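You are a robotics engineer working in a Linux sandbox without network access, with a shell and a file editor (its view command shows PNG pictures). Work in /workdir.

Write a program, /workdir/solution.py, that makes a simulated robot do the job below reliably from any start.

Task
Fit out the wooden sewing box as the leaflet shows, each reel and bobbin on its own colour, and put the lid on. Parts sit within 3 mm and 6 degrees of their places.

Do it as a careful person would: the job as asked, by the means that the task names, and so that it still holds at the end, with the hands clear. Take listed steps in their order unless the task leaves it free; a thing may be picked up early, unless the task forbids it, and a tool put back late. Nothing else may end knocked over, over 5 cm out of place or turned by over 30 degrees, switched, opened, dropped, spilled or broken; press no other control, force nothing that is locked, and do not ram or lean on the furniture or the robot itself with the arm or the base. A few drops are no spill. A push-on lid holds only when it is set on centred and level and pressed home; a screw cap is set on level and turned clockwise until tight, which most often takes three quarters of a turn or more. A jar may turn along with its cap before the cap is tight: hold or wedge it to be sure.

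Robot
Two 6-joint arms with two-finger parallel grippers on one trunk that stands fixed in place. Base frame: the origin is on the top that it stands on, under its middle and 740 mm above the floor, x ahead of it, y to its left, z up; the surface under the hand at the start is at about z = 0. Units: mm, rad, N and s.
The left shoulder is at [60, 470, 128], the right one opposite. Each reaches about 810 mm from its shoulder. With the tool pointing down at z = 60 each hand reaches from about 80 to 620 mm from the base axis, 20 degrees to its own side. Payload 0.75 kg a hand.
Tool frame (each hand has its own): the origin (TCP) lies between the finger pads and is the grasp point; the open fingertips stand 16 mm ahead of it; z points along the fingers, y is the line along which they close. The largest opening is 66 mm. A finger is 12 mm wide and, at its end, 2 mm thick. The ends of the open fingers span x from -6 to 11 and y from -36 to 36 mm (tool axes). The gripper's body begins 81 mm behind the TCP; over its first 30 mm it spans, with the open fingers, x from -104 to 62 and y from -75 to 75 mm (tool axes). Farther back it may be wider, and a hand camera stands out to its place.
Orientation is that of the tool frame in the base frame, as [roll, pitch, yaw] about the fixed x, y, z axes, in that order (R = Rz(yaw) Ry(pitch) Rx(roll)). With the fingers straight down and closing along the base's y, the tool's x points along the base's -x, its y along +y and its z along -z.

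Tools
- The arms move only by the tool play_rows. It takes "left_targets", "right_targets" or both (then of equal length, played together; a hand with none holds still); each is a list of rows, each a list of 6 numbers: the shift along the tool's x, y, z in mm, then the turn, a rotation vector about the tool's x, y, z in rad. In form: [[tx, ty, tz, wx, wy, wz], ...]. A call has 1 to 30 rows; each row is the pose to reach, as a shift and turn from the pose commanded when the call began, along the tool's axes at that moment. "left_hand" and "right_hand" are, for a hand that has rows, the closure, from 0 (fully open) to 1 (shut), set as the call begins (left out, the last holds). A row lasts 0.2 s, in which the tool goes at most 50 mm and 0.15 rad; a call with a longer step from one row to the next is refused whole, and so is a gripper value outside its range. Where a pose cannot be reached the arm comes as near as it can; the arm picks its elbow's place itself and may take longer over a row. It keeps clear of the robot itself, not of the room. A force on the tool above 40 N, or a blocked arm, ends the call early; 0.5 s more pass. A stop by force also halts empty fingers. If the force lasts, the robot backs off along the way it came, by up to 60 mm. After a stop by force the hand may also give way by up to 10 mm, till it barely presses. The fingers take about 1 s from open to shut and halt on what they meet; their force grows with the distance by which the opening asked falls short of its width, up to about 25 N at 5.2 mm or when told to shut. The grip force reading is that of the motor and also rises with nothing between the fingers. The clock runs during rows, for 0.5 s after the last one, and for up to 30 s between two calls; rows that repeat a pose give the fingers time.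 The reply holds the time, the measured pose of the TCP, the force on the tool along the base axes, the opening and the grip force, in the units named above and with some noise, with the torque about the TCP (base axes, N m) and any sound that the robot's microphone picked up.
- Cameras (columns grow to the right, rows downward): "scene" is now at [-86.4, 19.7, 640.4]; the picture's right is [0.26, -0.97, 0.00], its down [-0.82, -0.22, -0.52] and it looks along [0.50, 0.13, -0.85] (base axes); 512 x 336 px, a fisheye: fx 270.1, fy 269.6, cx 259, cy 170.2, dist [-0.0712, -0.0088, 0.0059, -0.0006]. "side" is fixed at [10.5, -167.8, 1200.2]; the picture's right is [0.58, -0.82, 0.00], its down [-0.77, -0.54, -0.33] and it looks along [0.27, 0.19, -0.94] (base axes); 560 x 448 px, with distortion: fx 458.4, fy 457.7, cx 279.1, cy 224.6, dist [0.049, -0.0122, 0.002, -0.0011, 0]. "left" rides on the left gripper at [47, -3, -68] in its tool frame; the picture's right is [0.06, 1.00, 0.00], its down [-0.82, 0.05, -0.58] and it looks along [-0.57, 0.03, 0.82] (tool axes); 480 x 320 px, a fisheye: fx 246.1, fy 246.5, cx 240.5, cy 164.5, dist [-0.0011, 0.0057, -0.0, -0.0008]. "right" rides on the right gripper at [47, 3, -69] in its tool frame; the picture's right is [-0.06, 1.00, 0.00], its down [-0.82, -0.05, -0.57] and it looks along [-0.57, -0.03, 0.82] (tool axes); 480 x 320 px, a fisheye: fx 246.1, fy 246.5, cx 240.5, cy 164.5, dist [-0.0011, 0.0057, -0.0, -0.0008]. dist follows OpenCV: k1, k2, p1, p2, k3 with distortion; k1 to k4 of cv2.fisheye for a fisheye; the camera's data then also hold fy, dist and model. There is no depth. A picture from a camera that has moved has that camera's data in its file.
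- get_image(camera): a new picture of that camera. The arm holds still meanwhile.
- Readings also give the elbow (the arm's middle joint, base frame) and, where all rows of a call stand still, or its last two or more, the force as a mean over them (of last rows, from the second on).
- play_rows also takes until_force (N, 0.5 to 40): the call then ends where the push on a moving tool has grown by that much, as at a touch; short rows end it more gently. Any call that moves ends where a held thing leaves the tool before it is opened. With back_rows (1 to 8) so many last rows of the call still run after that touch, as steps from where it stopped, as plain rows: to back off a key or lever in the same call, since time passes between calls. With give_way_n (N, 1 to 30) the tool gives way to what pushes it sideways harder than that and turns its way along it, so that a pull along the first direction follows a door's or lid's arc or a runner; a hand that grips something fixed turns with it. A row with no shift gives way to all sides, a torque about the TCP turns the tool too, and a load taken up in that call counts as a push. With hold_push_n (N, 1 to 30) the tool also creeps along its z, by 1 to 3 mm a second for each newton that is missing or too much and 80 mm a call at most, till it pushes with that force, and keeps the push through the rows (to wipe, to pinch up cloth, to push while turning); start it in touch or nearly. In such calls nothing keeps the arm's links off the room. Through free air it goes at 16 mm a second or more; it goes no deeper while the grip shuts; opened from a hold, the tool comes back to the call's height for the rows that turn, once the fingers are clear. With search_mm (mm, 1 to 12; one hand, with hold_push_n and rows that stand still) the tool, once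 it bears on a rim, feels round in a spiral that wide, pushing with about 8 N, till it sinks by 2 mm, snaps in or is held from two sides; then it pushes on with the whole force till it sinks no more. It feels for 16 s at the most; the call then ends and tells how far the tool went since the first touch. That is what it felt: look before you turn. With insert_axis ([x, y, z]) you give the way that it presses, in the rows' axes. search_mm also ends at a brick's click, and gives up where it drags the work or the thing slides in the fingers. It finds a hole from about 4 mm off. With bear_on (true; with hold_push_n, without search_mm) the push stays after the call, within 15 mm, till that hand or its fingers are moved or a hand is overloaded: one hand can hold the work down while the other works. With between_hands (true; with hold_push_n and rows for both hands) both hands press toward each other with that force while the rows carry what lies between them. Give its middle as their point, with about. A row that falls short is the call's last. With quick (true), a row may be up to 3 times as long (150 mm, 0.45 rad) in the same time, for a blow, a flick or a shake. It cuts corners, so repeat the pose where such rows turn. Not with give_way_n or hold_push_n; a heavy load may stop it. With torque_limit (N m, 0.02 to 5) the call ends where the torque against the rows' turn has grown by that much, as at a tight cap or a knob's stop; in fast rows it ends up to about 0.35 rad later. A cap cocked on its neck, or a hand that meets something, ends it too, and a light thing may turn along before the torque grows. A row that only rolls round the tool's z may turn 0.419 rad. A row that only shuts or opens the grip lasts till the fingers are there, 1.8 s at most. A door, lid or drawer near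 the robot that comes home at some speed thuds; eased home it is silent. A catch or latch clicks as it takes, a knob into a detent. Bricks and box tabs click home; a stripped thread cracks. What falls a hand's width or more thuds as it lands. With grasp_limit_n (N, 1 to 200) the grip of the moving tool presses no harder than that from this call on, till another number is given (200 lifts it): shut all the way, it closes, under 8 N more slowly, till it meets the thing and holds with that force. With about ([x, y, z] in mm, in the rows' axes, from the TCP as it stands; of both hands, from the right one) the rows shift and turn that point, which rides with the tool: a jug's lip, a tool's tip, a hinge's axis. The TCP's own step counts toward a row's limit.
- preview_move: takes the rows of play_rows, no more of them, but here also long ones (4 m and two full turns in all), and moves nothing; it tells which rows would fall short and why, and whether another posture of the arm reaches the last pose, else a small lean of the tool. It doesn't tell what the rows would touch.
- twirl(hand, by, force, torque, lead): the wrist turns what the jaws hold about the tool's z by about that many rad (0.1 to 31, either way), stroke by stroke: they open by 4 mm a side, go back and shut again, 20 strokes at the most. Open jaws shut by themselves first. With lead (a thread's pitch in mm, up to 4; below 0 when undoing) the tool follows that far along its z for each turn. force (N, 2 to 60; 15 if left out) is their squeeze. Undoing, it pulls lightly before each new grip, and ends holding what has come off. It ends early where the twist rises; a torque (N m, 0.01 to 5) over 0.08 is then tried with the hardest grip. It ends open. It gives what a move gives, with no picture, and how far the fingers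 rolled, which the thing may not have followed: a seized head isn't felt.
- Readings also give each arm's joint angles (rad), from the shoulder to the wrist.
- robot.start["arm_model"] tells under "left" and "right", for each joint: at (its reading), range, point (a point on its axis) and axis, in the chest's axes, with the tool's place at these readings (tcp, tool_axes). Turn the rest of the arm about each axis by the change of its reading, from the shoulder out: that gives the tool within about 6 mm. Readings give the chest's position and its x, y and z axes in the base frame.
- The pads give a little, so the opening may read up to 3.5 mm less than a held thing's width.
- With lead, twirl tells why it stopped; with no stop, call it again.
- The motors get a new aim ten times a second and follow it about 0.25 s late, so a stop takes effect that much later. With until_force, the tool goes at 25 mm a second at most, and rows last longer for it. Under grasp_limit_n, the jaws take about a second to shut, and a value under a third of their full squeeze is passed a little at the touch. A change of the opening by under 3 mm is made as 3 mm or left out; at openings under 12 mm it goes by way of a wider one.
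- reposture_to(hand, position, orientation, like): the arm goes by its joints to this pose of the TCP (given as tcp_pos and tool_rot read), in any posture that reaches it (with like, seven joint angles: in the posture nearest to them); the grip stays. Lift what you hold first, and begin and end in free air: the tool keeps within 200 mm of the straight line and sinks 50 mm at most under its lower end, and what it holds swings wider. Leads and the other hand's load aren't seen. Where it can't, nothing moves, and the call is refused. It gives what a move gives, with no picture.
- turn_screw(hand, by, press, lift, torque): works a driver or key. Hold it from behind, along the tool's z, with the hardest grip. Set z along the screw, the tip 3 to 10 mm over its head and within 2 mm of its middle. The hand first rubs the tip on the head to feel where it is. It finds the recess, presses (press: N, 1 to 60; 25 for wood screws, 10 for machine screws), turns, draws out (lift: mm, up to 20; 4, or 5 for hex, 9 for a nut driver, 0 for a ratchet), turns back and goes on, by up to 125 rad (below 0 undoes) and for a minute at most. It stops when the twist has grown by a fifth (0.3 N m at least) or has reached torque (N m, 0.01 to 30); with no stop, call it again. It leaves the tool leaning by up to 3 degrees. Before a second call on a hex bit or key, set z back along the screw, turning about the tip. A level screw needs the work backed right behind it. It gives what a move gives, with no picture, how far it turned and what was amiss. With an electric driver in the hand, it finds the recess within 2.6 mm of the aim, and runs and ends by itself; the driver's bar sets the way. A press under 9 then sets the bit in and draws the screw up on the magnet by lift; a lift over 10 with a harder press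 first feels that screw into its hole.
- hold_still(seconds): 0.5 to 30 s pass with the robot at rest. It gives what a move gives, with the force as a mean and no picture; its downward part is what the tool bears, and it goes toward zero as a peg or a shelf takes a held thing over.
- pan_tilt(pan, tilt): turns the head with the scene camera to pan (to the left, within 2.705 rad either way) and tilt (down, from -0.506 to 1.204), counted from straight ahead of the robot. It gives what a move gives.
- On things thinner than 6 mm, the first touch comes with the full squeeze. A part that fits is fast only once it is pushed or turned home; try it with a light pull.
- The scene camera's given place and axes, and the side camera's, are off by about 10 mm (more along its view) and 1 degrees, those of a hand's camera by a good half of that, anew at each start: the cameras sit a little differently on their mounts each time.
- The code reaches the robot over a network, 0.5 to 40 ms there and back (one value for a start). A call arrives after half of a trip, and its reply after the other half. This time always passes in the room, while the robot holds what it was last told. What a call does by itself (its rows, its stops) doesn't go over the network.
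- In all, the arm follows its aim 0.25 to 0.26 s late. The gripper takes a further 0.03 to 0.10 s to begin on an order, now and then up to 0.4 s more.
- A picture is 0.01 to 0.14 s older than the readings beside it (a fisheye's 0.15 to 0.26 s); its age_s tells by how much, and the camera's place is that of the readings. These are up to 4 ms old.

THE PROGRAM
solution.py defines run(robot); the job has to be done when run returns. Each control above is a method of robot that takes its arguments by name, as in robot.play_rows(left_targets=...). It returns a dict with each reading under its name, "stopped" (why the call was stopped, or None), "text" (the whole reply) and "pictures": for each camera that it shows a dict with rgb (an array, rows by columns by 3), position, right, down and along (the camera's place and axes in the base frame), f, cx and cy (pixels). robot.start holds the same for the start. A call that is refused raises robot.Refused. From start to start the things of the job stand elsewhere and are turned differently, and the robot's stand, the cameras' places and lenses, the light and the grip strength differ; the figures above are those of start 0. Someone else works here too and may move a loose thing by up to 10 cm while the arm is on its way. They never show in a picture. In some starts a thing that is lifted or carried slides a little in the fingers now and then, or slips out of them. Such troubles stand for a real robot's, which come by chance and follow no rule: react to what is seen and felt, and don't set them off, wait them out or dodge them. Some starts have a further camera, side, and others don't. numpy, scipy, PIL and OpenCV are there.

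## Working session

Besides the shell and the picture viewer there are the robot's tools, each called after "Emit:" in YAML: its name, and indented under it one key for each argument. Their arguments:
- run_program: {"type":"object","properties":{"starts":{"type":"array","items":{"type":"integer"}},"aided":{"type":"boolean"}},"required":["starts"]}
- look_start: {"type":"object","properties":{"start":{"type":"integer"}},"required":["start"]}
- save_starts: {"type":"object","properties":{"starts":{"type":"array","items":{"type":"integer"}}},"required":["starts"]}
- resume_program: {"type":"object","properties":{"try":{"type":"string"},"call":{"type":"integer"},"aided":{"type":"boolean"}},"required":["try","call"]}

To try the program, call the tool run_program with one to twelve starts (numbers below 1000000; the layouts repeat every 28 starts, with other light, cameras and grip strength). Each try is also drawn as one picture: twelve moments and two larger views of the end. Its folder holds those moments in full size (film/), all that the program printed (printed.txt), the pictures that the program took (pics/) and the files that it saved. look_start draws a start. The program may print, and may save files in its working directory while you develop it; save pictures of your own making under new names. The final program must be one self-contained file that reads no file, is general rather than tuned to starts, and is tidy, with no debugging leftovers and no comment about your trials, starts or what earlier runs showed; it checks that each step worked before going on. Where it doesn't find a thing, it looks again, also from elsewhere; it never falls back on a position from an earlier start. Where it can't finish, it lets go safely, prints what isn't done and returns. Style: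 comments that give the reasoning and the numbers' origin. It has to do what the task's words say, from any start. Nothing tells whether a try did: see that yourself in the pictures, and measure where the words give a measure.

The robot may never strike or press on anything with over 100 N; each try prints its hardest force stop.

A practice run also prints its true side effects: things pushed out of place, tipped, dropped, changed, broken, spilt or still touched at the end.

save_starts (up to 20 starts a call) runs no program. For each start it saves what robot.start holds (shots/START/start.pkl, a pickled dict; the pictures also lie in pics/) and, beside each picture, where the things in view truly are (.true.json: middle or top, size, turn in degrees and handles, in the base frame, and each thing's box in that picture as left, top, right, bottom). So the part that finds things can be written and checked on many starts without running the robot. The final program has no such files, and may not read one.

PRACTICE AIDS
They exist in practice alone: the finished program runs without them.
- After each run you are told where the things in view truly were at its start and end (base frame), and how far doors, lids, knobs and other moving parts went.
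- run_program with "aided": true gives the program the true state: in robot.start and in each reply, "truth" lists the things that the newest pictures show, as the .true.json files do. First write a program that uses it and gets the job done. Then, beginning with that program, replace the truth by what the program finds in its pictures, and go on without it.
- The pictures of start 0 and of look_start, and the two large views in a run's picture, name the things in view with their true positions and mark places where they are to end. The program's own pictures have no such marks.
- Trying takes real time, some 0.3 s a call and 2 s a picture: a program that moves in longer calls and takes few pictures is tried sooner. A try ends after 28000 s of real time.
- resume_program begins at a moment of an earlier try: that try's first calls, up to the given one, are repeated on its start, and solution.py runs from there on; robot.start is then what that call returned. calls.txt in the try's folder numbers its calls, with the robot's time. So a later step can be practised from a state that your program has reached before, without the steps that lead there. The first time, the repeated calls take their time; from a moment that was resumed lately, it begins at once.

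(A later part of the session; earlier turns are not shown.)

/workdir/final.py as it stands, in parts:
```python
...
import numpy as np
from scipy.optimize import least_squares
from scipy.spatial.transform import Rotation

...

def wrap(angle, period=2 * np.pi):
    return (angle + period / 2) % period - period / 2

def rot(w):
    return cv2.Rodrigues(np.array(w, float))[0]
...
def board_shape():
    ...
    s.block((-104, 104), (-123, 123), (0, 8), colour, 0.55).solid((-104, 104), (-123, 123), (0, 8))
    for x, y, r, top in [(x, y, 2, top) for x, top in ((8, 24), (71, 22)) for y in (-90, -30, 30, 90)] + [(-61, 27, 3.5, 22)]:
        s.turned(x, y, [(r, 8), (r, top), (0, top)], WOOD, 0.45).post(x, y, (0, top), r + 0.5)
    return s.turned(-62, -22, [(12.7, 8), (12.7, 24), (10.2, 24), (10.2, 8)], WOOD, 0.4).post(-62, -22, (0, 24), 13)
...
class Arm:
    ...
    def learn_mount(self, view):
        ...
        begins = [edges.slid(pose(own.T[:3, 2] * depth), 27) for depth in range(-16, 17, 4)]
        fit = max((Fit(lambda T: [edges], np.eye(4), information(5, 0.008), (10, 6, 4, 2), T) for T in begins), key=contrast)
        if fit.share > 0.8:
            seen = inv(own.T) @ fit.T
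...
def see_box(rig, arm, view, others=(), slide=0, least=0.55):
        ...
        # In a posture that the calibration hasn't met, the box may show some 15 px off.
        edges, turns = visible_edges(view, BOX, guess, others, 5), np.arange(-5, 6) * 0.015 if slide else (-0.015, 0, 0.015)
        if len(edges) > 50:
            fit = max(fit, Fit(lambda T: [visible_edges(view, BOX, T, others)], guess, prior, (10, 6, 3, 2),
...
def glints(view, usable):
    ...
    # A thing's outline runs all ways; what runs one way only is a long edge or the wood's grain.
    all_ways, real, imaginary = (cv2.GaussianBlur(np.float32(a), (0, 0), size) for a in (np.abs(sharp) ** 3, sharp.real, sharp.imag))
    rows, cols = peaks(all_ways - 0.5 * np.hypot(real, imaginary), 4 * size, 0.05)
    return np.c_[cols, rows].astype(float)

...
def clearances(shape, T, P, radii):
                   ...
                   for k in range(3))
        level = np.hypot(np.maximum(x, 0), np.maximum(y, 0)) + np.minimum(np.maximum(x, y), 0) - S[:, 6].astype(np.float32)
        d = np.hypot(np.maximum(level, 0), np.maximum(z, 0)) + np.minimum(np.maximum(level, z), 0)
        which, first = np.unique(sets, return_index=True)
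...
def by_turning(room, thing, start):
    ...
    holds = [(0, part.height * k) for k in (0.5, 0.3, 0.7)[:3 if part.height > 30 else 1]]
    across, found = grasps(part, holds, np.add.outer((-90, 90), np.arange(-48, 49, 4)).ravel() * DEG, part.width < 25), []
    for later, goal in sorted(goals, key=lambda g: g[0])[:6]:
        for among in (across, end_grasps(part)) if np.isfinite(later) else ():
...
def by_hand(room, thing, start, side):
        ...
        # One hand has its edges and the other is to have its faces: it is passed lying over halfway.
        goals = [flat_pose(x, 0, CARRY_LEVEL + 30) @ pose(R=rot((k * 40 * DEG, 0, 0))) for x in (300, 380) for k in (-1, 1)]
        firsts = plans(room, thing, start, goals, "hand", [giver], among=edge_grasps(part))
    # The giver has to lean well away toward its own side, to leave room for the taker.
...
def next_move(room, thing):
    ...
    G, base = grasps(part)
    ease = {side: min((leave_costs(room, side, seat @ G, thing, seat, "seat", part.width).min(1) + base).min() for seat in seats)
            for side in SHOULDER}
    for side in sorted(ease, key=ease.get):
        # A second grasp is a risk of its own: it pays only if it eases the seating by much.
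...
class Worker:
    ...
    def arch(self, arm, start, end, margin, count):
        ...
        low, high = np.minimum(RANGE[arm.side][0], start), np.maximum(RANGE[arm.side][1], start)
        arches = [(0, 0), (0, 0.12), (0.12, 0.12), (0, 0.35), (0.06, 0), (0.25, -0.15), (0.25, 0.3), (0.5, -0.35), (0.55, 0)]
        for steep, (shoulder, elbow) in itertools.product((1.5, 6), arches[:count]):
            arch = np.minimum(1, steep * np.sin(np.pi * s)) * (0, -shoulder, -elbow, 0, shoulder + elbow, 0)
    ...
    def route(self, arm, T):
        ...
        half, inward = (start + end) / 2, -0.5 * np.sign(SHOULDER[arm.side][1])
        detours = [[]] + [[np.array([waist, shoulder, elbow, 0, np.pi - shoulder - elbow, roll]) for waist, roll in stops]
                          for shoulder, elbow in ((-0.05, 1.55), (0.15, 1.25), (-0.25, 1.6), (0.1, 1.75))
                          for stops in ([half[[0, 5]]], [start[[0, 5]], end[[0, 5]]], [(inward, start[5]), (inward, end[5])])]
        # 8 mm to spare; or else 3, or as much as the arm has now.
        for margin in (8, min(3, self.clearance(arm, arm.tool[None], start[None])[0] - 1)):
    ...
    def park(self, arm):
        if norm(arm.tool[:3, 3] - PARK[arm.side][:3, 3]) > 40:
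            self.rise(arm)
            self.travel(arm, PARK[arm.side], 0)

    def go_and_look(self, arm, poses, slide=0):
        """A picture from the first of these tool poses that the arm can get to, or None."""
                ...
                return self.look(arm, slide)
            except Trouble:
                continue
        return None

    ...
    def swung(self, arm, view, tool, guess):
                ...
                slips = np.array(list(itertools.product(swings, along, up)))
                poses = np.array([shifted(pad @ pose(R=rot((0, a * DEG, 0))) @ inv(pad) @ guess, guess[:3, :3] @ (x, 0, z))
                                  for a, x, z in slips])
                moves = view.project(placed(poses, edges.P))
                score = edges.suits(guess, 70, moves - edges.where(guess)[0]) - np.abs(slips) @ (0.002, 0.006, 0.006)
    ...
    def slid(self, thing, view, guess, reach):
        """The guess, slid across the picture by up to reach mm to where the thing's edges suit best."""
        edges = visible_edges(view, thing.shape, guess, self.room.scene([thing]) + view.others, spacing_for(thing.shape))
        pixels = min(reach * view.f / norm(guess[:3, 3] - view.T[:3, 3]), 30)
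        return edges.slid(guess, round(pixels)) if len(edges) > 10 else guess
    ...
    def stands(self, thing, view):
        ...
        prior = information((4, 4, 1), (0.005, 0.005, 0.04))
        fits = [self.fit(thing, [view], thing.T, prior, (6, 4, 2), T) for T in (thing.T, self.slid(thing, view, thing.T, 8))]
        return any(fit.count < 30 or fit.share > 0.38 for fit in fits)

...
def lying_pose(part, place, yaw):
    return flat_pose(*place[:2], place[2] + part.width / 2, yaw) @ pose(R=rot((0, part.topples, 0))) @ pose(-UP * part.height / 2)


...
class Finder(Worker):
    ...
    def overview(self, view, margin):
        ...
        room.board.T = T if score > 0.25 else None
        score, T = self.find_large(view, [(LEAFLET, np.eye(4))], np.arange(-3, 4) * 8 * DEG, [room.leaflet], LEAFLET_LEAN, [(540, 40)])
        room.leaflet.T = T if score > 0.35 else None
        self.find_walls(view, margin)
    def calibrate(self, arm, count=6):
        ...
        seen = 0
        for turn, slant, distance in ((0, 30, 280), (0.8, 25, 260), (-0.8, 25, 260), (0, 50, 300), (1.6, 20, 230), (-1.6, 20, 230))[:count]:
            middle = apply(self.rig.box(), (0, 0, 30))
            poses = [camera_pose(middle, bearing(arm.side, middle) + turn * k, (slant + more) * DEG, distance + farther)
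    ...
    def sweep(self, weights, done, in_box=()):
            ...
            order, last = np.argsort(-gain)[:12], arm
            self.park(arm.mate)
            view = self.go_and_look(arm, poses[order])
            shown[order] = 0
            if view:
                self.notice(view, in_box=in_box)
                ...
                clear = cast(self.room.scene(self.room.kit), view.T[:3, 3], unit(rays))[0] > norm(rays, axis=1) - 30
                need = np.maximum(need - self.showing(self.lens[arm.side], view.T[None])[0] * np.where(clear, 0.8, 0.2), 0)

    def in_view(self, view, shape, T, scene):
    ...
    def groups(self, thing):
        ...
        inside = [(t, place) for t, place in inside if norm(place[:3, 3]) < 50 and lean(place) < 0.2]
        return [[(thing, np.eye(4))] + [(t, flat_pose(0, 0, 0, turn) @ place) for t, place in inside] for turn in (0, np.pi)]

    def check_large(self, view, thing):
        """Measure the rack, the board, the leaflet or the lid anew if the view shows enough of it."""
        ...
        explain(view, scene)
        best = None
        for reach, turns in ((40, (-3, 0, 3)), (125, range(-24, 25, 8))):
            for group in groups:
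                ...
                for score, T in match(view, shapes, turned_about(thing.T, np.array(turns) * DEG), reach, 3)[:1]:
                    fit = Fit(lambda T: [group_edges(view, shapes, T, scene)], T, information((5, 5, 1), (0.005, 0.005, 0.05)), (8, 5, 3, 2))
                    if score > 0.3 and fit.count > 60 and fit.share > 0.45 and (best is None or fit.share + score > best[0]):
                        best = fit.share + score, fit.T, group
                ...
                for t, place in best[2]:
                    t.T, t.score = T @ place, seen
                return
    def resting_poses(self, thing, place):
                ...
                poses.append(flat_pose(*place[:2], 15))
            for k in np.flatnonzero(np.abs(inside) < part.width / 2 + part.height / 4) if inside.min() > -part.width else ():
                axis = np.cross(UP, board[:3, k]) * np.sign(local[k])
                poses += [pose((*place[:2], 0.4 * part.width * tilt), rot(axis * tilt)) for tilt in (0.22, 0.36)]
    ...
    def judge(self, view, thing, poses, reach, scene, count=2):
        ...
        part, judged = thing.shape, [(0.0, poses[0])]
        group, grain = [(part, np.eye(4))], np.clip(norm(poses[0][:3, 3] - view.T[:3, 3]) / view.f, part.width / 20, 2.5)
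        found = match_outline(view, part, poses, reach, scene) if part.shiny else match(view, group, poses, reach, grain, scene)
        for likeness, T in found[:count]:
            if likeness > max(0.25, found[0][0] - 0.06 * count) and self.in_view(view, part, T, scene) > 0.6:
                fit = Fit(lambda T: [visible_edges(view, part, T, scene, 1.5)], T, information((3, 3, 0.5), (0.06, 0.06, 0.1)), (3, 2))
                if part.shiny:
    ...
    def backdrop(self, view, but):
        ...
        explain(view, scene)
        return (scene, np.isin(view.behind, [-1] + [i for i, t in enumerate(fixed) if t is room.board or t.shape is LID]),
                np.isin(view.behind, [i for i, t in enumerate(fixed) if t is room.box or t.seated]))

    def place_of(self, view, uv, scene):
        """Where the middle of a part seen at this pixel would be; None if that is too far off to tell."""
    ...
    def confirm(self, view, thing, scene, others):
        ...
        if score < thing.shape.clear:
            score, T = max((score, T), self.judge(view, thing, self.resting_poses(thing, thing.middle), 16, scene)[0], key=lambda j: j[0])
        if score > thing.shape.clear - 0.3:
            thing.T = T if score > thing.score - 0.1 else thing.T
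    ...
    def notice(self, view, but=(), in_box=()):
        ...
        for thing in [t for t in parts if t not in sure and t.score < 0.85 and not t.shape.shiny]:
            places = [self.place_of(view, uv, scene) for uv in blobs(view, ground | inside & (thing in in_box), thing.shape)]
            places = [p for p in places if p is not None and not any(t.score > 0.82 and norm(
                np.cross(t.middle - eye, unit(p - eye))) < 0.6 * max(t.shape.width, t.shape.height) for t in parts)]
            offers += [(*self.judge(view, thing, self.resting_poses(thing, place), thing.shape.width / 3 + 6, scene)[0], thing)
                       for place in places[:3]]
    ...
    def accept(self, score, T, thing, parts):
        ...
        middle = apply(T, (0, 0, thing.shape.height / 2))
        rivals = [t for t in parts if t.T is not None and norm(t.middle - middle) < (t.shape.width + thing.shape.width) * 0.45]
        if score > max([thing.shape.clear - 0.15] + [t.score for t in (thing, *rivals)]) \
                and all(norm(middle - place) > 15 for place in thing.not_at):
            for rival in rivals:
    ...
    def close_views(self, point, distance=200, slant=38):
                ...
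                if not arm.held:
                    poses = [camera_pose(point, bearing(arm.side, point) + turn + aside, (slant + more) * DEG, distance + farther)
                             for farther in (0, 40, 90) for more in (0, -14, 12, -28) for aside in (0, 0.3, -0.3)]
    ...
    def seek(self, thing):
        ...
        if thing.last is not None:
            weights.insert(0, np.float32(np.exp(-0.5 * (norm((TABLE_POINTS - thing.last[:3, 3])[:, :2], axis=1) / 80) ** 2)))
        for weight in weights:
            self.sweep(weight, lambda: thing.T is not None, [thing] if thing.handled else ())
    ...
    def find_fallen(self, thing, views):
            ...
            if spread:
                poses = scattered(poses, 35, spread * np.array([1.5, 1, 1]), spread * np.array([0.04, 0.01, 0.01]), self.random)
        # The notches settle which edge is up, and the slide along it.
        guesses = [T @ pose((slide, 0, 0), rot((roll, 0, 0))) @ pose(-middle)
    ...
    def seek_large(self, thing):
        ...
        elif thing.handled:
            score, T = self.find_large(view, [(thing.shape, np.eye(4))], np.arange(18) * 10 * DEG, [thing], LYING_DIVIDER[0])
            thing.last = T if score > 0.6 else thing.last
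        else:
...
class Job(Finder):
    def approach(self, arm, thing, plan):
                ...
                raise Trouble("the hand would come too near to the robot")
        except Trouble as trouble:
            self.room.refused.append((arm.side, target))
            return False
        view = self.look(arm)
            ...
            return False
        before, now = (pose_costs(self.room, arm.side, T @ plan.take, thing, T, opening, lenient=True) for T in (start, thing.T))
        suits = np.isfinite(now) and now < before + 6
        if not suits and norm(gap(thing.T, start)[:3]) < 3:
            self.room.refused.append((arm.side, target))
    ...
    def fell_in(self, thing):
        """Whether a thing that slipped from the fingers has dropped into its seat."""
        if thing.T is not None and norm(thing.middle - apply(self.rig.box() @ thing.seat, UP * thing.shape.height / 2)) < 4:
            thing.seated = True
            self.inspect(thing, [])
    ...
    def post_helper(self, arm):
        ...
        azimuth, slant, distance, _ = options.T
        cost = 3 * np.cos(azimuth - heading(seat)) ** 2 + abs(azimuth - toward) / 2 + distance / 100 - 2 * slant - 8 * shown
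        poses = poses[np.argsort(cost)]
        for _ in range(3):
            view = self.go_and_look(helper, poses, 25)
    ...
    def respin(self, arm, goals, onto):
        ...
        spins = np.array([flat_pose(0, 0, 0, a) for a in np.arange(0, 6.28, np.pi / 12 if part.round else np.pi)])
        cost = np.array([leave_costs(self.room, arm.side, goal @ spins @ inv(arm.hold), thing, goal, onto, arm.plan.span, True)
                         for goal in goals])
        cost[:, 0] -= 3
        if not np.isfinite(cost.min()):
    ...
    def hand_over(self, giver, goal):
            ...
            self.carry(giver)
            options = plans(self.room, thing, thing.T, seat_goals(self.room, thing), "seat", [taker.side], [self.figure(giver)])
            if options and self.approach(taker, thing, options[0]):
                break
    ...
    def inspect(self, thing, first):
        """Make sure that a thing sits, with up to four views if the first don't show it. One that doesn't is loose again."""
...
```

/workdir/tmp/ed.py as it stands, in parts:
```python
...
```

```bash
cd /workdir; cat > tmp/e2.py <<'E'
exec(open('tmp/ed.py').read())
h=open('head.txt').read().replace('from scipy.optimize import least_squares\n','');open('head.txt','w').write(h)
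cut('a_geom','def wrap(','def rot(','')
sub('e_things','''    for x, y, r, top in [(x, y, 2, top) for x, top in ((8, 24), (71, 22)) for y in (-90, -30, 30, 90)] + [(-61, 27, 3.5, 22)]:
''','''    rows = [(x, y, 2, top) for x, top in ((8, 24), (71, 22)) for y in (-90, -30, 30, 90)]
    for x, y, r, top in [*rows, (-61, 27, 3.5, 22)]:
''')
sub('f_arm','''        fit = max((Fit(lambda T: [edges], np.eye(4), information(5, 0.008), (10, 6, 4, 2), T) for T in begins), key=contrast)
''','''        fits = [Fit(lambda T: [edges], np.eye(4), information(5, 0.008), (10, 6, 4, 2), T) for T in begins]
        fit = max(fits, key=contrast)
''')
sub('g_box','''        edges, turns = visible_edges(view, BOX, guess, others, 5), np.arange(-5, 6) * 0.015 if slide else (-0.015, 0, 0.015)
''','''        edges = visible_edges(view, BOX, guess, others, 5)
        turns = np.arange(-5, 6) * 0.015 if slide else (-0.015, 0, 0.015)
''')
sub('g_match','''    all_ways, real, imaginary = (cv2.GaussianBlur(np.float32(a), (0, 0), size) for a in (np.abs(sharp) ** 3, sharp.real, sharp.imag))
''','''    all_ways, real, imaginary = (cv2.GaussianBlur(np.float32(a), (0, 0), size)
                                 for a in (np.abs(sharp) ** 3, sharp.real, sharp.imag))
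''')
sub('h_room','''        level = np.hypot(np.maximum(x, 0), np.maximum(y, 0)) + np.minimum(np.maximum(x, y), 0) - S[:, 6].astype(np.float32)
''','''        level = np.hypot(np.maximum(x, 0), np.maximum(y, 0)) + np.minimum(np.maximum(x, y), 0) - np.float32(S[:, 6])
''')
sub('i_plan','''    across, found = grasps(part, holds, np.add.outer((-90, 90), np.arange(-48, 49, 4)).ravel() * DEG, part.width < 25), []
''','''    across = grasps(part, holds, np.add.outer((-90, 90), np.arange(-48, 49, 4)).ravel() * DEG, part.width < 25)
    found = []
''')
sub('i_plan','''        goals = [flat_pose(x, 0, CARRY_LEVEL + 30) @ pose(R=rot((k * 40 * DEG, 0, 0))) for x in (300, 380) for k in (-1, 1)]
''','''        goals = [pose((x, 0, CARRY_LEVEL + 30), rot((k * 40 * DEG, 0, 0))) for x in (300, 380) for k in (-1, 1)]
''')
sub('i_plan','''    ease = {side: min((leave_costs(room, side, seat @ G, thing, seat, "seat", part.width).min(1) + base).min() for seat in seats)
            for side in SHOULDER}
''','''    ease = {side: min((leave_costs(room, side, seat @ G, thing, seat, "seat", part.width).min(1) + base).min()
                      for seat in seats) for side in SHOULDER}
''')
sub('j_worker','''        arches = [(0, 0), (0, 0.12), (0.12, 0.12), (0, 0.35), (0.06, 0), (0.25, -0.15), (0.25, 0.3), (0.5, -0.35), (0.55, 0)]
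''','''        # By how much the shoulder and the elbow are lifted on the way, the slightest first.
        arches = [(0, 0), (0, 0.12), (0.12, 0.12), (0, 0.35), (0.06, 0),
                  (0.25, -0.15), (0.25, 0.3), (0.5, -0.35), (0.55, 0)]
''')
cut('j_worker','        detours = [[]] + ','        # 8 mm to spare','''        swings = [half[[0, 5]]], [start[[0, 5]], end[[0, 5]]], [(inward, start[5]), (inward, end[5])]
        detours = [[]] + [[np.array([waist, shoulder, elbow, 0, np.pi - shoulder - elbow, roll]) for waist, roll in by]
                          for shoulder, elbow in ((-0.05, 1.55), (0.15, 1.25), (-0.25, 1.6), (0.1, 1.75))
                          for by in swings]
''')
sub('j_worker','''                poses = np.array([shifted(pad @ pose(R=rot((0, a * DEG, 0))) @ inv(pad) @ guess, guess[:3, :3] @ (x, 0, z))
                                  for a, x, z in slips])
''','''                poses = np.array([shifted(pad @ pose(R=rot((0, a * DEG, 0))) @ inv(pad) @ guess,
                                          guess[:3, :3] @ (x, 0, z)) for a, x, z in slips])
''')
sub('j_worker','''        edges = visible_edges(view, thing.shape, guess, self.room.scene([thing]) + view.others, spacing_for(thing.shape))
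''','''        others = self.room.scene([thing]) + view.others
        edges = visible_edges(view, thing.shape, guess, others, spacing_for(thing.shape))
''')
sub('j_worker','''        fits = [self.fit(thing, [view], thing.T, prior, (6, 4, 2), T) for T in (thing.T, self.slid(thing, view, thing.T, 8))]
''','''        fits = [self.fit(thing, [view], thing.T, prior, (6, 4, 2), begin)
                for begin in (thing.T, self.slid(thing, view, thing.T, 8))]
''')
sub('k_find','''    return flat_pose(*place[:2], place[2] + part.width / 2, yaw) @ pose(R=rot((0, part.topples, 0))) @ pose(-UP * part.height / 2)
''','''    middle = flat_pose(*place[:2], place[2] + part.width / 2, yaw)
    return middle @ pose(R=rot((0, part.topples, 0))) @ pose(-UP * part.height / 2)
''')
sub('k_find','''        score, T = self.find_large(view, [(LEAFLET, np.eye(4))], np.arange(-3, 4) * 8 * DEG, [room.leaflet], LEAFLET_LEAN, [(540, 40)])
''','''        # The leaflet stands behind the work, facing the robot: it is sought within 230 mm of the table's far middle.
        score, T = self.find_large(view, [(LEAFLET, np.eye(4))], np.arange(-3, 4) * 8 * DEG, [room.leaflet],
                                   LEAFLET_LEAN, [(540, 40)])
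''')
sub('k_find','''        for turn, slant, distance in ((0, 30, 280), (0.8, 25, 260), (-0.8, 25, 260), (0, 50, 300), (1.6, 20, 230), (-1.6, 20, 230))[:count]:
''','''        looks = (0, 30, 280), (0.8, 25, 260), (-0.8, 25, 260), (0, 50, 300), (1.6, 20, 230), (-1.6, 20, 230)
        for turn, slant, distance in looks[:count]:
''')
sub('k_find','''                need = np.maximum(need - self.showing(self.lens[arm.side], view.T[None])[0] * np.where(clear, 0.8, 0.2), 0)
''','''                seen = self.showing(self.lens[arm.side], view.T[None])[0] * np.where(clear, 0.8, 0.2)
                need = np.maximum(need - seen, 0)
''')
sub('k_find','''        return [[(thing, np.eye(4))] + [(t, flat_pose(0, 0, 0, turn) @ place) for t, place in inside] for turn in (0, np.pi)]
''','''        return [[(thing, np.eye(4))] + [(t, flat_pose(0, 0, 0, turn) @ place) for t, place in inside]
                for turn in (0, np.pi)]
''')
sub('k_find','''        best = None
        for reach, turns in ((40''','''        found, prior = [], information((5, 5, 1), (0.005, 0.005, 0.05))
        # Near its last place first, then as far off as someone may have moved it (100 mm, and a margin).
        for reach, turns in ((40''')
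sub('k_find','T, information((5, 5, 1), (0.005, 0.005, 0.05)), (8, 5, 3, 2))','T, prior, (8, 5, 3, 2))')
cut('k_find','                    if score > 0.3 and fit.count > 60 and fit.share > 0.45 and','                    t.T, t.score = T @ place, seen','''                    if score > 0.3 and fit.count > 60 and fit.share > 0.45:
                        found.append((fit.share + score, fit.T, group))
            if found:
                _, T, group = max(found, key=lambda f: f[0])
                T = step(thing.T, gap(T, thing.T) * (1, 1, 0, 0, 0, 1))
                for t, place in group:
''')
sub('k_find','''            for k in np.flatnonzero(np.abs(inside) < part.width / 2 + part.height / 4) if inside.min() > -part.width else ():
''','''            for k in np.flatnonzero((np.abs(inside) < part.width / 2 + part.height / 4) & (inside.min() > -part.width)):
''')
cut('k_find','        group, grain = [(part, np.eye(4))]','        for likeness, T in found[:count]','''        group, prior = [(part, np.eye(4))], information((3, 3, 0.5), (0.06, 0.06, 0.1))
        grain = np.clip(norm(poses[0][:3, 3] - view.T[:3, 3]) / view.f, part.width / 20, 2.5)
        if part.shiny:
            found = match_outline(view, part, poses, reach, scene)
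        else:
            found = match(view, group, poses, reach, grain, scene)
''')
sub('k_find','T, information((3, 3, 0.5), (0.06, 0.06, 0.1)), (3, 2))','T, prior, (3, 2))')
cut('k_find','        return (scene, np.isin(view.behind','    def place_of','''        ground = [-1] + [i for i, t in enumerate(fixed) if t is room.board or t.shape is LID]
        inside = [i for i, t in enumerate(fixed) if t is room.box or t.seated]
        return scene, np.isin(view.behind, ground), np.isin(view.behind, inside)

''')
sub('k_find','''            score, T = max((score, T), self.judge(view, thing, self.resting_poses(thing, thing.middle), 16, scene)[0], key=lambda j: j[0])
''','''            other = self.judge(view, thing, self.resting_poses(thing, thing.middle), 16, scene)[0]
            score, T = other if other[0] > score else (score, T)
''')
sub('k_find','''            places = [self.place_of(view, uv, scene) for uv in blobs(view, ground | inside & (thing in in_box), thing.shape)]
''','''            usable, reach = ground | inside & (thing in in_box), thing.shape.width / 3 + 6
            places = [self.place_of(view, uv, scene) for uv in blobs(view, usable, thing.shape)]
''')
sub('k_find','self.resting_poses(thing, place), thing.shape.width / 3 + 6, scene)','self.resting_poses(thing, place), reach, scene)')
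sub('k_find','''        rivals = [t for t in parts if t.T is not None and norm(t.middle - middle) < (t.shape.width + thing.shape.width) * 0.45]
''','''        rivals = [t for t in parts
                  if t.T is not None and norm(t.middle - middle) < (t.shape.width + thing.shape.width) * 0.45]
''')
cut('k_find','                    poses = [camera_pose(point, bearing(arm.side, point) + turn + aside','                    self.park(arm.mate)\n                    view = self.go_and_look(arm, poses)\n                    if view:\n                        yield','''                    azimuth = bearing(arm.side, point) + turn
                    poses = [camera_pose(point, azimuth + aside, (slant + more) * DEG, distance + farther)
                             for farther in (0, 40, 90) for more in (0, -14, 12, -28) for aside in (0, 0.3, -0.3)]
''')
sub('k_find','''            weights.insert(0, np.float32(np.exp(-0.5 * (norm((TABLE_POINTS - thing.last[:3, 3])[:, :2], axis=1) / 80) ** 2)))
''','''            away = norm((TABLE_POINTS - thing.last[:3, 3])[:, :2], axis=1)
            weights.insert(0, np.float32(np.exp(-0.5 * (away / 80) ** 2)))
''')
sub('k_find','''                poses = scattered(poses, 35, spread * np.array([1.5, 1, 1]), spread * np.array([0.04, 0.01, 0.01]), self.random)
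''','''                poses = scattered(poses, 35, *spread * np.array([(1.5, 1, 1), (0.04, 0.01, 0.01)]), self.random)
''')
sub('k_find','''            score, T = self.find_large(view, [(thing.shape, np.eye(4))], np.arange(18) * 10 * DEG, [thing], LYING_DIVIDER[0])
''','''            yaws = np.arange(18) * 10 * DEG
            score, T = self.find_large(view, [(thing.shape, np.eye(4))], yaws, [thing], LYING_DIVIDER[0])
''')
sub('l_job','''        try:
            self.rise(arm)
            self.travel(arm, shifted(target, way_in(target) * (above(target, start) - target)[2, 3]), **arm.opened(opening))
''','''        over = shifted(target, way_in(target) * (above(target, start) - target)[2, 3])
        try:
            self.rise(arm)
            self.travel(arm, over, **arm.opened(opening))
''')
sub('l_job','''        except Trouble as trouble:
            note("refused", trouble)
''','''        except Trouble:
            note("refused", sys.exc_info()[1])
''')
sub('l_job','''        before, now = (pose_costs(self.room, arm.side, T @ plan.take, thing, T, opening, lenient=True) for T in (start, thing.T))
''','''        before, now = (pose_costs(self.room, arm.side, T @ plan.take, thing, T, opening, lenient=True)
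                       for T in (start, thing.T))
''')
sub('l_job','''        if thing.T is not None and norm(thing.middle - apply(self.rig.box() @ thing.seat, UP * thing.shape.height / 2)) < 4:
''','''        middle = apply(self.rig.box() @ thing.seat, UP * thing.shape.height / 2)
        if thing.T is not None and norm(thing.middle - middle) < 4:
''')
sub('l_job','''        cost = 3 * np.cos(azimuth - heading(seat)) ** 2 + abs(azimuth - toward) / 2 + distance / 100 - 2 * slant - 8 * shown
        poses = poses[np.argsort(cost)]
''','''        # Best is a low, near view square to the thing's length that shows it both above the box and in it.
        cost = 3 * np.cos(azimuth - heading(seat)) ** 2 + abs(azimuth - toward) / 2 + distance / 100 - 2 * slant
        poses = poses[np.argsort(cost - 8 * shown)]
''')
sub('l_job','''        cost = np.array([leave_costs(self.room, arm.side, goal @ spins @ inv(arm.hold), thing, goal, onto, arm.plan.span, True)
                         for goal in goals])
''','''        cost = np.array([leave_costs(self.room, arm.side, goal @ spins @ inv(arm.hold), thing, goal, onto,
                                     arm.plan.span, lenient=True) for goal in goals])
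''')
sub('l_job','''            options = plans(self.room, thing, thing.T, seat_goals(self.room, thing), "seat", [taker.side], [self.figure(giver)])
''','''            seats = seat_goals(self.room, thing)
            options = plans(self.room, thing, thing.T, seats, "seat", [taker.side], [self.figure(giver)])
''')
sub('l_job','''"""Make sure that a thing sits, with up to four views if the first don't show it. One that doesn't is loose again."""''','''"""Make sure that a thing sits, with up to four views. One that doesn't counts as loose again."""''')
E
./py tmp/e2.py; ./mkfinal 2>&1 | tail -2; python tmp/lint.py; cat build; head -c 600 dev.py
```

```text
2805 final.py
0
unused import least_squares
unused def run

#!/bin/bash
cd /workdir; cat devhead.py src/[a-y]_*.py $1 devtail.py > solution.py; python -c "import ast;ast.parse(open('solution.py').read())"; python -m pyflakes solution.py 2>/dev/null | grep -v "imported but\|redefinition"
import glob,sys,time
VERB=[0]
def note(*a):
    if VERB[0]: print(*["%.2f"%x if isinstance(x,(float,np.floating)) else x for x in a])
sys.path.insert(0,'/workdir')
for _f in sorted(glob.glob('/workdir/src/[a-y]_*.py')): exec(compile(open(_f).read(),_f,'exec'))
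import pickle,json
from common import start,truth,save,tile,big
np.set_printoptions(suppress=True,linewidth=170,precision=2)
def render(view,scene,sub=1):
    r,c=np.mgrid[:view.h*sub,:view.w*sub];uv=(np.stack([c,r],-1).reshape(-1,2)+.5)/sub-.5
    out=[cast(scene,view.T[:3,3],view.rays(u)@view.T[:3,:3].T)[1] for u in np.array_split(uv,1
```

```bash
cd /workdir; grep -n "least_squares\|^import\|^from" src/*.py head.txt devhead.py; sed -n 18,32p final.py; head -8 src/a_geom.py
```

```text
src/a_geom.py:1:import contextlib
src/a_geom.py:2:import copy
src/a_geom.py:3:import itertools
src/a_geom.py:5:import cv2
src/a_geom.py:6:import numpy as np
src/a_geom.py:7:from scipy.optimize import least_squares
src/a_geom.py:8:from scipy.spatial.transform import Rotation
devhead.py:1:import pickle,time,sys
devhead.py:2:import numpy as np

import cv2
import numpy as np
from scipy.optimize import least_squares
from scipy.spatial.transform import Rotation

# ----------------------------------------------------------------------------------------------
# Poses (4 x 4 matrices, mm and rad) and cameras
# ----------------------------------------------------------------------------------------------
UP = np.array([0.0, 0.0, 1.0])
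DEG = np.pi / 180
norm = np.linalg.norm


def unit(v):
import contextlib
import copy
import itertools

import cv2
import numpy as np
from scipy.optimize import least_squares
from scipy.spatial.transform import Rotation
```

```bash
cd /workdir; sed -i '/least_squares/d' src/a_geom.py; ./mkfinal 2>&1 | tail -2; python tmp/lint.py; ./build; cp -r src tmp/src_040; df -h /workdir | tail -1
```

```text
2804 final.py
0
unused def run

/dev/vda        252G   11G   71G  14% /
```

Emit:
run_program:
  starts: [140,141,142,143,144,145,146,147,148,149,150,151]
  aided: true

```text
start 140: the program crashed; ended at 144 s after 78 calls; force stops 0; side effects: divider long is still touched; picture: runs/040_start140/film.png
truly, at the start (base frame, mm): wooden sewing box middle [238.0, 85.0, 34.0], turned -5.0 degrees; long divider middle [296.0, -140.0, 30.0], turned -13.0 degrees; short divider middle [303.0, -109.0, 30.0], turned -13.0 degrees; short divider middle [310.0, -78.0, 30.0], turned -13.0 degrees; red cotton reel middle [151.0, 360.0, 22.0], turned -7.0 degrees; red plastic bobbin middle [354.0, 265.0, 21.0], turned -90.0 degrees; blue cotton reel middle [444.0, 389.0, 30.0], turned 32.0 degrees; blue plastic bobbin middle [354.0, 445.0, 21.0], turned -90.0 degrees; green cotton reel middle [229.0, 552.0, 22.0], turned -65.0 degrees; green plastic bobbin middle [354.0, 385.0, 21.0], turned -90.0 degrees; yellow cotton reel middle [560.0, 431.0, 22.0], turned 176.0 degrees; yellow plastic bobbin middle [354.0, 325.0, 21.0], turned -90.0 degrees; pincushion middle [282.0, 443.0, 26.0], turned -90.0 degrees; round tape measure middle [471.0, -34.0, 11.0], turned 32.0 degrees; silver thimble middle [292.0, 556.0, 11.0], turned -156.0 degrees; needle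 case middle [440.0, 257.0, 33.0], turned 51.0 degrees
truly, at the end (base frame, mm): wooden sewing box middle [238.0, 85.0, 34.0], turned -5.0 degrees; long divider middle [296.0, -140.0, 100.0], turned -13.0 degrees; short divider middle [303.0, -110.0, 30.0], turned -13.0 degrees; short divider middle [310.0, -78.0, 30.0], turned -13.0 degrees; red cotton reel middle [151.0, 360.0, 22.0], turned -7.0 degrees; red plastic bobbin middle [354.0, 265.0, 21.0], turned -90.0 degrees; blue cotton reel middle [444.0, 389.0, 30.0], turned 32.0 degrees; blue plastic bobbin middle [354.0, 445.0, 21.0], turned -90.0 degrees; green cotton reel middle [229.0, 552.0, 22.0], turned -65.0 degrees; green plastic bobbin middle [354.0, 385.0, 21.0], turned -90.0 degrees; yellow cotton reel middle [560.0, 431.0, 22.0], turned 176.0 degrees; yellow plastic bobbin middle [354.0, 325.0, 21.0], turned -90.0 degrees; pincushion middle [282.0, 443.0, 26.0], turned -90.0 degrees; round tape measure middle [471.0, -34.0, 11.0], turned 32.0 degrees; silver thimble middle [292.0, 556.0, 11.0], turned -156.0 degrees; needle case middle [440.0, 257.0, 33.0], turned 51.0 degrees
cpu 24 pictures 25
Traceback (most recent call last):
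  File "solution.py", line 2870, in run
    try: (globals().get('run2') or _run)(robot)
         ~~~~~~~~~~~~~~~~~~~~~~~~~~~~~~~^^^^^^^
  File "solution.py", line 2820, in run
    job.work()
    ~~~~~~~~^^
  File "solution.py", line 2803, in work
    if self.fit_all(parts[:3]) and self.fit_all(parts):
       ~~~~~~~~~~~~^^^^^^^^^^^
  File "solution.py", line 2787, in fit_all
    if not self.fit_in(thing) and not thing.shape.round:
           ~~~~~~~~~~~^^^^^^^
  File "solution.py", line 2767, in fit_in
    arm = self.holder() or self.take(thing)
                           ~~~~~~~~~^^^^^^^
  File "solution.py", line 2453, in take
    self.lift(arm)
    ~~~~~~~~~^^^^^
  File "solution.py", line 2468, in lift
    if not racked or inward > 5 * DEG or self.stands(rack, view):
                                         ~~~~~~~~~~~^^^^^^^^^^^^
  File "solution.py", line 1805, in stands
    fits = [self.fit(thing, [view], thing.T, prior, (6, 4, 2), begin)
            ~~~~~~~~^^^^^^^^^^^^^^^^^^^^^^^^^^^^^^^^^^^^^^^^^^^^^^^^^
  File "solution.py", line 1752, in fit
    bare = shape.flat and guess[2, 3] < 4
           ^^^^^^^^^^
AttributeError: 'Shape' object has no attribute 'flat'

start 141: the program crashed; ended at 125 s after 70 calls; force stops 0; side effects: divider long is still touched; picture: runs/040_start141/film.png
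truly, at the start (base frame, mm): wooden sewing box middle [326.0, 56.0, 34.0], turned -92.0 degrees; long divider middle [348.0, -200.0, 30.0], turned -16.0 degrees; short divider middle [357.0, -169.0, 30.0], turned -16.0 degrees; short divider middle [366.0, -138.0, 30.0], turned -16.0 degrees; red cotton reel middle [514.0, 368.0, 22.0], turned 116.0 degrees; red plastic bobbin middle [354.0, 265.0, 21.0], turned -90.0 degrees; blue cotton reel middle [476.0, 44.0, 22.0], turned -44.0 degrees; blue plastic bobbin middle [354.0, 445.0, 21.0], turned -90.0 degrees; green cotton reel middle [218.0, 501.0, 22.0], turned -79.0 degrees; green plastic bobbin middle [354.0, 385.0, 21.0], turned -90.0 degrees; yellow cotton reel middle [555.0, 301.0, 22.0], turned 9.0 degrees; yellow plastic bobbin middle [354.0, 325.0, 21.0], turned -90.0 degrees; pincushion middle [222.0, 400.0, 22.0], turned 59.0 degrees; round tape measure middle [107.0, 178.0, 11.0], turned 139.0 degrees; silver thimble middle [392.0, 332.0, 19.0], turned 41.0 degrees; needle case middle [192.0, 212.0, 25.0], turned -151.0 degrees
truly, at the end (base frame, mm): wooden sewing box middle [326.0, 56.0, 34.0], turned -92.0 degrees; long divider middle [347.0, -200.0, 101.0], turned -16.0 degrees; short divider middle [355.0, -171.0, 30.0], turned -16.0 degrees; short divider middle [364.0, -140.0, 30.0], turned -16.0 degrees; red cotton reel middle [514.0, 368.0, 22.0], turned 116.0 degrees; red plastic bobbin middle [354.0, 265.0, 21.0], turned -90.0 degrees; blue cotton reel middle [476.0, 44.0, 22.0], turned -44.0 degrees; blue plastic bobbin middle [354.0, 445.0, 21.0], turned -90.0 degrees; green cotton reel middle [218.0, 501.0, 22.0], turned -79.0 degrees; green plastic bobbin middle [354.0,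 385.0, 21.0], turned -90.0 degrees; yellow cotton reel middle [555.0, 301.0, 22.0], turned 9.0 degrees; yellow plastic bobbin middle [354.0, 325.0, 21.0], turned -90.0 degrees; pincushion middle [222.0, 400.0, 22.0], turned 59.0 degrees; round tape measure middle [107.0, 178.0, 11.0], turned 139.0 degrees; silver thimble middle [392.0, 332.0, 19.0], turned 41.0 degrees; needle case middle [192.0, 212.0, 25.0], turned -151.0 degrees
cpu 24 pictures 23
Traceback (most recent call last):
  File "solution.py", line 2870, in run
    try: (globals().get('run2') or _run)(robot)
         ~~~~~~~~~~~~~~~~~~~~~~~~~~~~~~~^^^^^^^
  File "solution.py", line 2820, in run
    job.work()
    ~~~~~~~~^^
  File "solution.py", line 2803, in work
    if self.fit_all(parts[:3]) and self.fit_all(parts):
       ~~~~~~~~~~~~^^^^^^^^^^^
  File "solution.py", line 2787, in fit_all
    if not self.fit_in(thing) and not thing.shape.round:
           ~~~~~~~~~~~^^^^^^^
  File "solution.py", line 2767, in fit_in
    arm = self.holder() or self.take(thing)
                           ~~~~~~~~~^^^^^^^
  File "solution.py", line 2453, in take
    self.lift(arm)
    ~~~~~~~~~^^^^^
  File "solution.py", line 2468, in lift
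    if not racked or inward > 5 * DEG or self.stands(rack, view):
                                         ~~~~~~~~~~~^^^^^^^^^^^^
  File "solution.py", line 1805, in stands
    fits = [self.fit(thing, [view], thing.T, prior, (6, 4, 2), begin)
            ~~~~~~~~^^^^^^^^^^^^^^^^^^^^^^^^^^^^^^^^^^^^^^^^^^^^^^^^^
  File "solution.py", line 1752, in fit
    bare = shape.flat and guess[2, 3] < 4
           ^^^^^^^^^^
AttributeError: 'Shape' object has no attribute 'flat'

start 142: the program crashed; ended at 144 s after 78 calls; force stops 0; side effects: divider long is still touched; picture: runs/040_start142/film.png
truly, at the start (base frame, mm): wooden sewing box middle [269.0, 54.0, 34.0], turned -147.0 degrees; long divider middle [395.0, -231.0, 30.0], turned -4.0 degrees; short divider middle [397.0, -199.0, 30.0], turned -4.0 degrees; short divider middle [399.0, -167.0, 30.0], turned -4.0 degrees; red cotton reel middle [465.0, 266.0, 22.0], turned 176.0 degrees; red plastic bobbin middle [354.0, 265.0, 21.0], turned -90.0 degrees; blue cotton reel middle [145.0, 268.0, 22.0], turned 52.0 degrees; blue plastic bobbin middle [354.0, 445.0, 21.0], turned -90.0 degrees; green cotton reel middle [219.0, 284.0, 22.0], turned 38.0 degrees; green plastic bobbin middle [354.0, 385.0, 21.0], turned -90.0 degrees; yellow cotton reel middle [508.0, 371.0, 22.0], turned 18.0 degrees; yellow plastic bobbin middle [354.0, 325.0, 21.0], turned -90.0 degrees; pincushion middle [251.0, 488.0, 23.0], turned 34.0 degrees; round tape measure middle [401.0, 568.0, 11.0], turned -125.0 degrees; silver thimble middle [293.0, 573.0, 11.0], turned -83.0 degrees; needle case middle [515.0, 422.0, 25.0], turned 73.0 degrees
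truly, at the end (base frame, mm): wooden sewing box middle [269.0, 54.0, 34.0], turned -147.0 degrees; long divider middle [394.0, -232.0, 102.0], turned -4.0 degrees; short divider middle [397.0, -201.0, 30.0], turned -4.0 degrees; short divider middle [399.0, -169.0, 30.0], turned -4.0 degrees; red cotton reel middle [465.0, 266.0, 22.0], turned 176.0 degrees; red plastic bobbin middle [354.0, 265.0, 21.0], turned -90.0 degrees; blue cotton reel middle [145.0, 268.0, 22.0], turned 52.0 degrees; blue plastic bobbin middle [354.0, 445.0, 21.0], turned -90.0 degrees; green cotton reel middle [219.0, 284.0, 22.0], turned 38.0 degrees; green plastic bobbin middle [354.0, 385.0, 21.0], turned -90.0 degrees; yellow cotton reel middle [508.0, 371.0, 22.0], turned 18.0 degrees; yellow plastic bobbin middle [354.0, 325.0, 21.0], turned -90.0 degrees; pincushion middle [251.0, 488.0, 23.0], turned 34.0 degrees; round tape measure middle [401.0, 568.0, 11.0], turned -125.0 degrees; silver thimble middle [293.0, 573.0, 11.0], turned -83.0 degrees; needle case middle [515.0, 422.0, 25.0], turned 73.0 degrees
cpu 25 pictures 26
Traceback (most recent call last):
  File "solution.py", line 2870, in run
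    try: (globals().get('run2') or _run)(robot)
         ~~~~~~~~~~~~~~~~~~~~~~~~~~~~~~~^^^^^^^
  File "solution.py", line 2820, in run
    job.work()
    ~~~~~~~~^^
  File "solution.py", line 2803, in work
    if self.fit_all(parts[:3]) and self.fit_all(parts):
       ~~~~~~~~~~~~^^^^^^^^^^^
  File "solution.py", line 2787, in fit_all
    if not self.fit_in(thing) and not thing.shape.round:
           ~~~~~~~~~~~^^^^^^^
  File "solution.py", line 2767, in fit_in
    arm = self.holder() or self.take(thing)
                           ~~~~~~~~~^^^^^^^
  File "solution.py", line 2453, in take
    self.lift(arm)
    ~~~~~~~~~^^^^^
  File "solution.py", line 2468, in lift
    if not racked or inward > 5 * DEG or self.stands(rack, view):
                                         ~~~~~~~~~~~^^^^^^^^^^^^
  File "solution.py", line 1805, in stands
    fits = [self.fit(thing, [view], thing.T, prior, (6, 4, 2), begin)
            ~~~~~~~~^^^^^^^^^^^^^^^^^^^^^^^^^^^^^^^^^^^^^^^^^^^^^^^^^
  File "solution.py", line 1752, in fit
    bare = shape.flat and guess[2, 3] < 4
           ^^^^^^^^^^
AttributeError: 'Shape' object has no attribute 'flat'

start 143: the program crashed; ended at 188 s after 97 calls; force stops 0; side effects: divider long is still touched; picture: runs/040_start143/film.png
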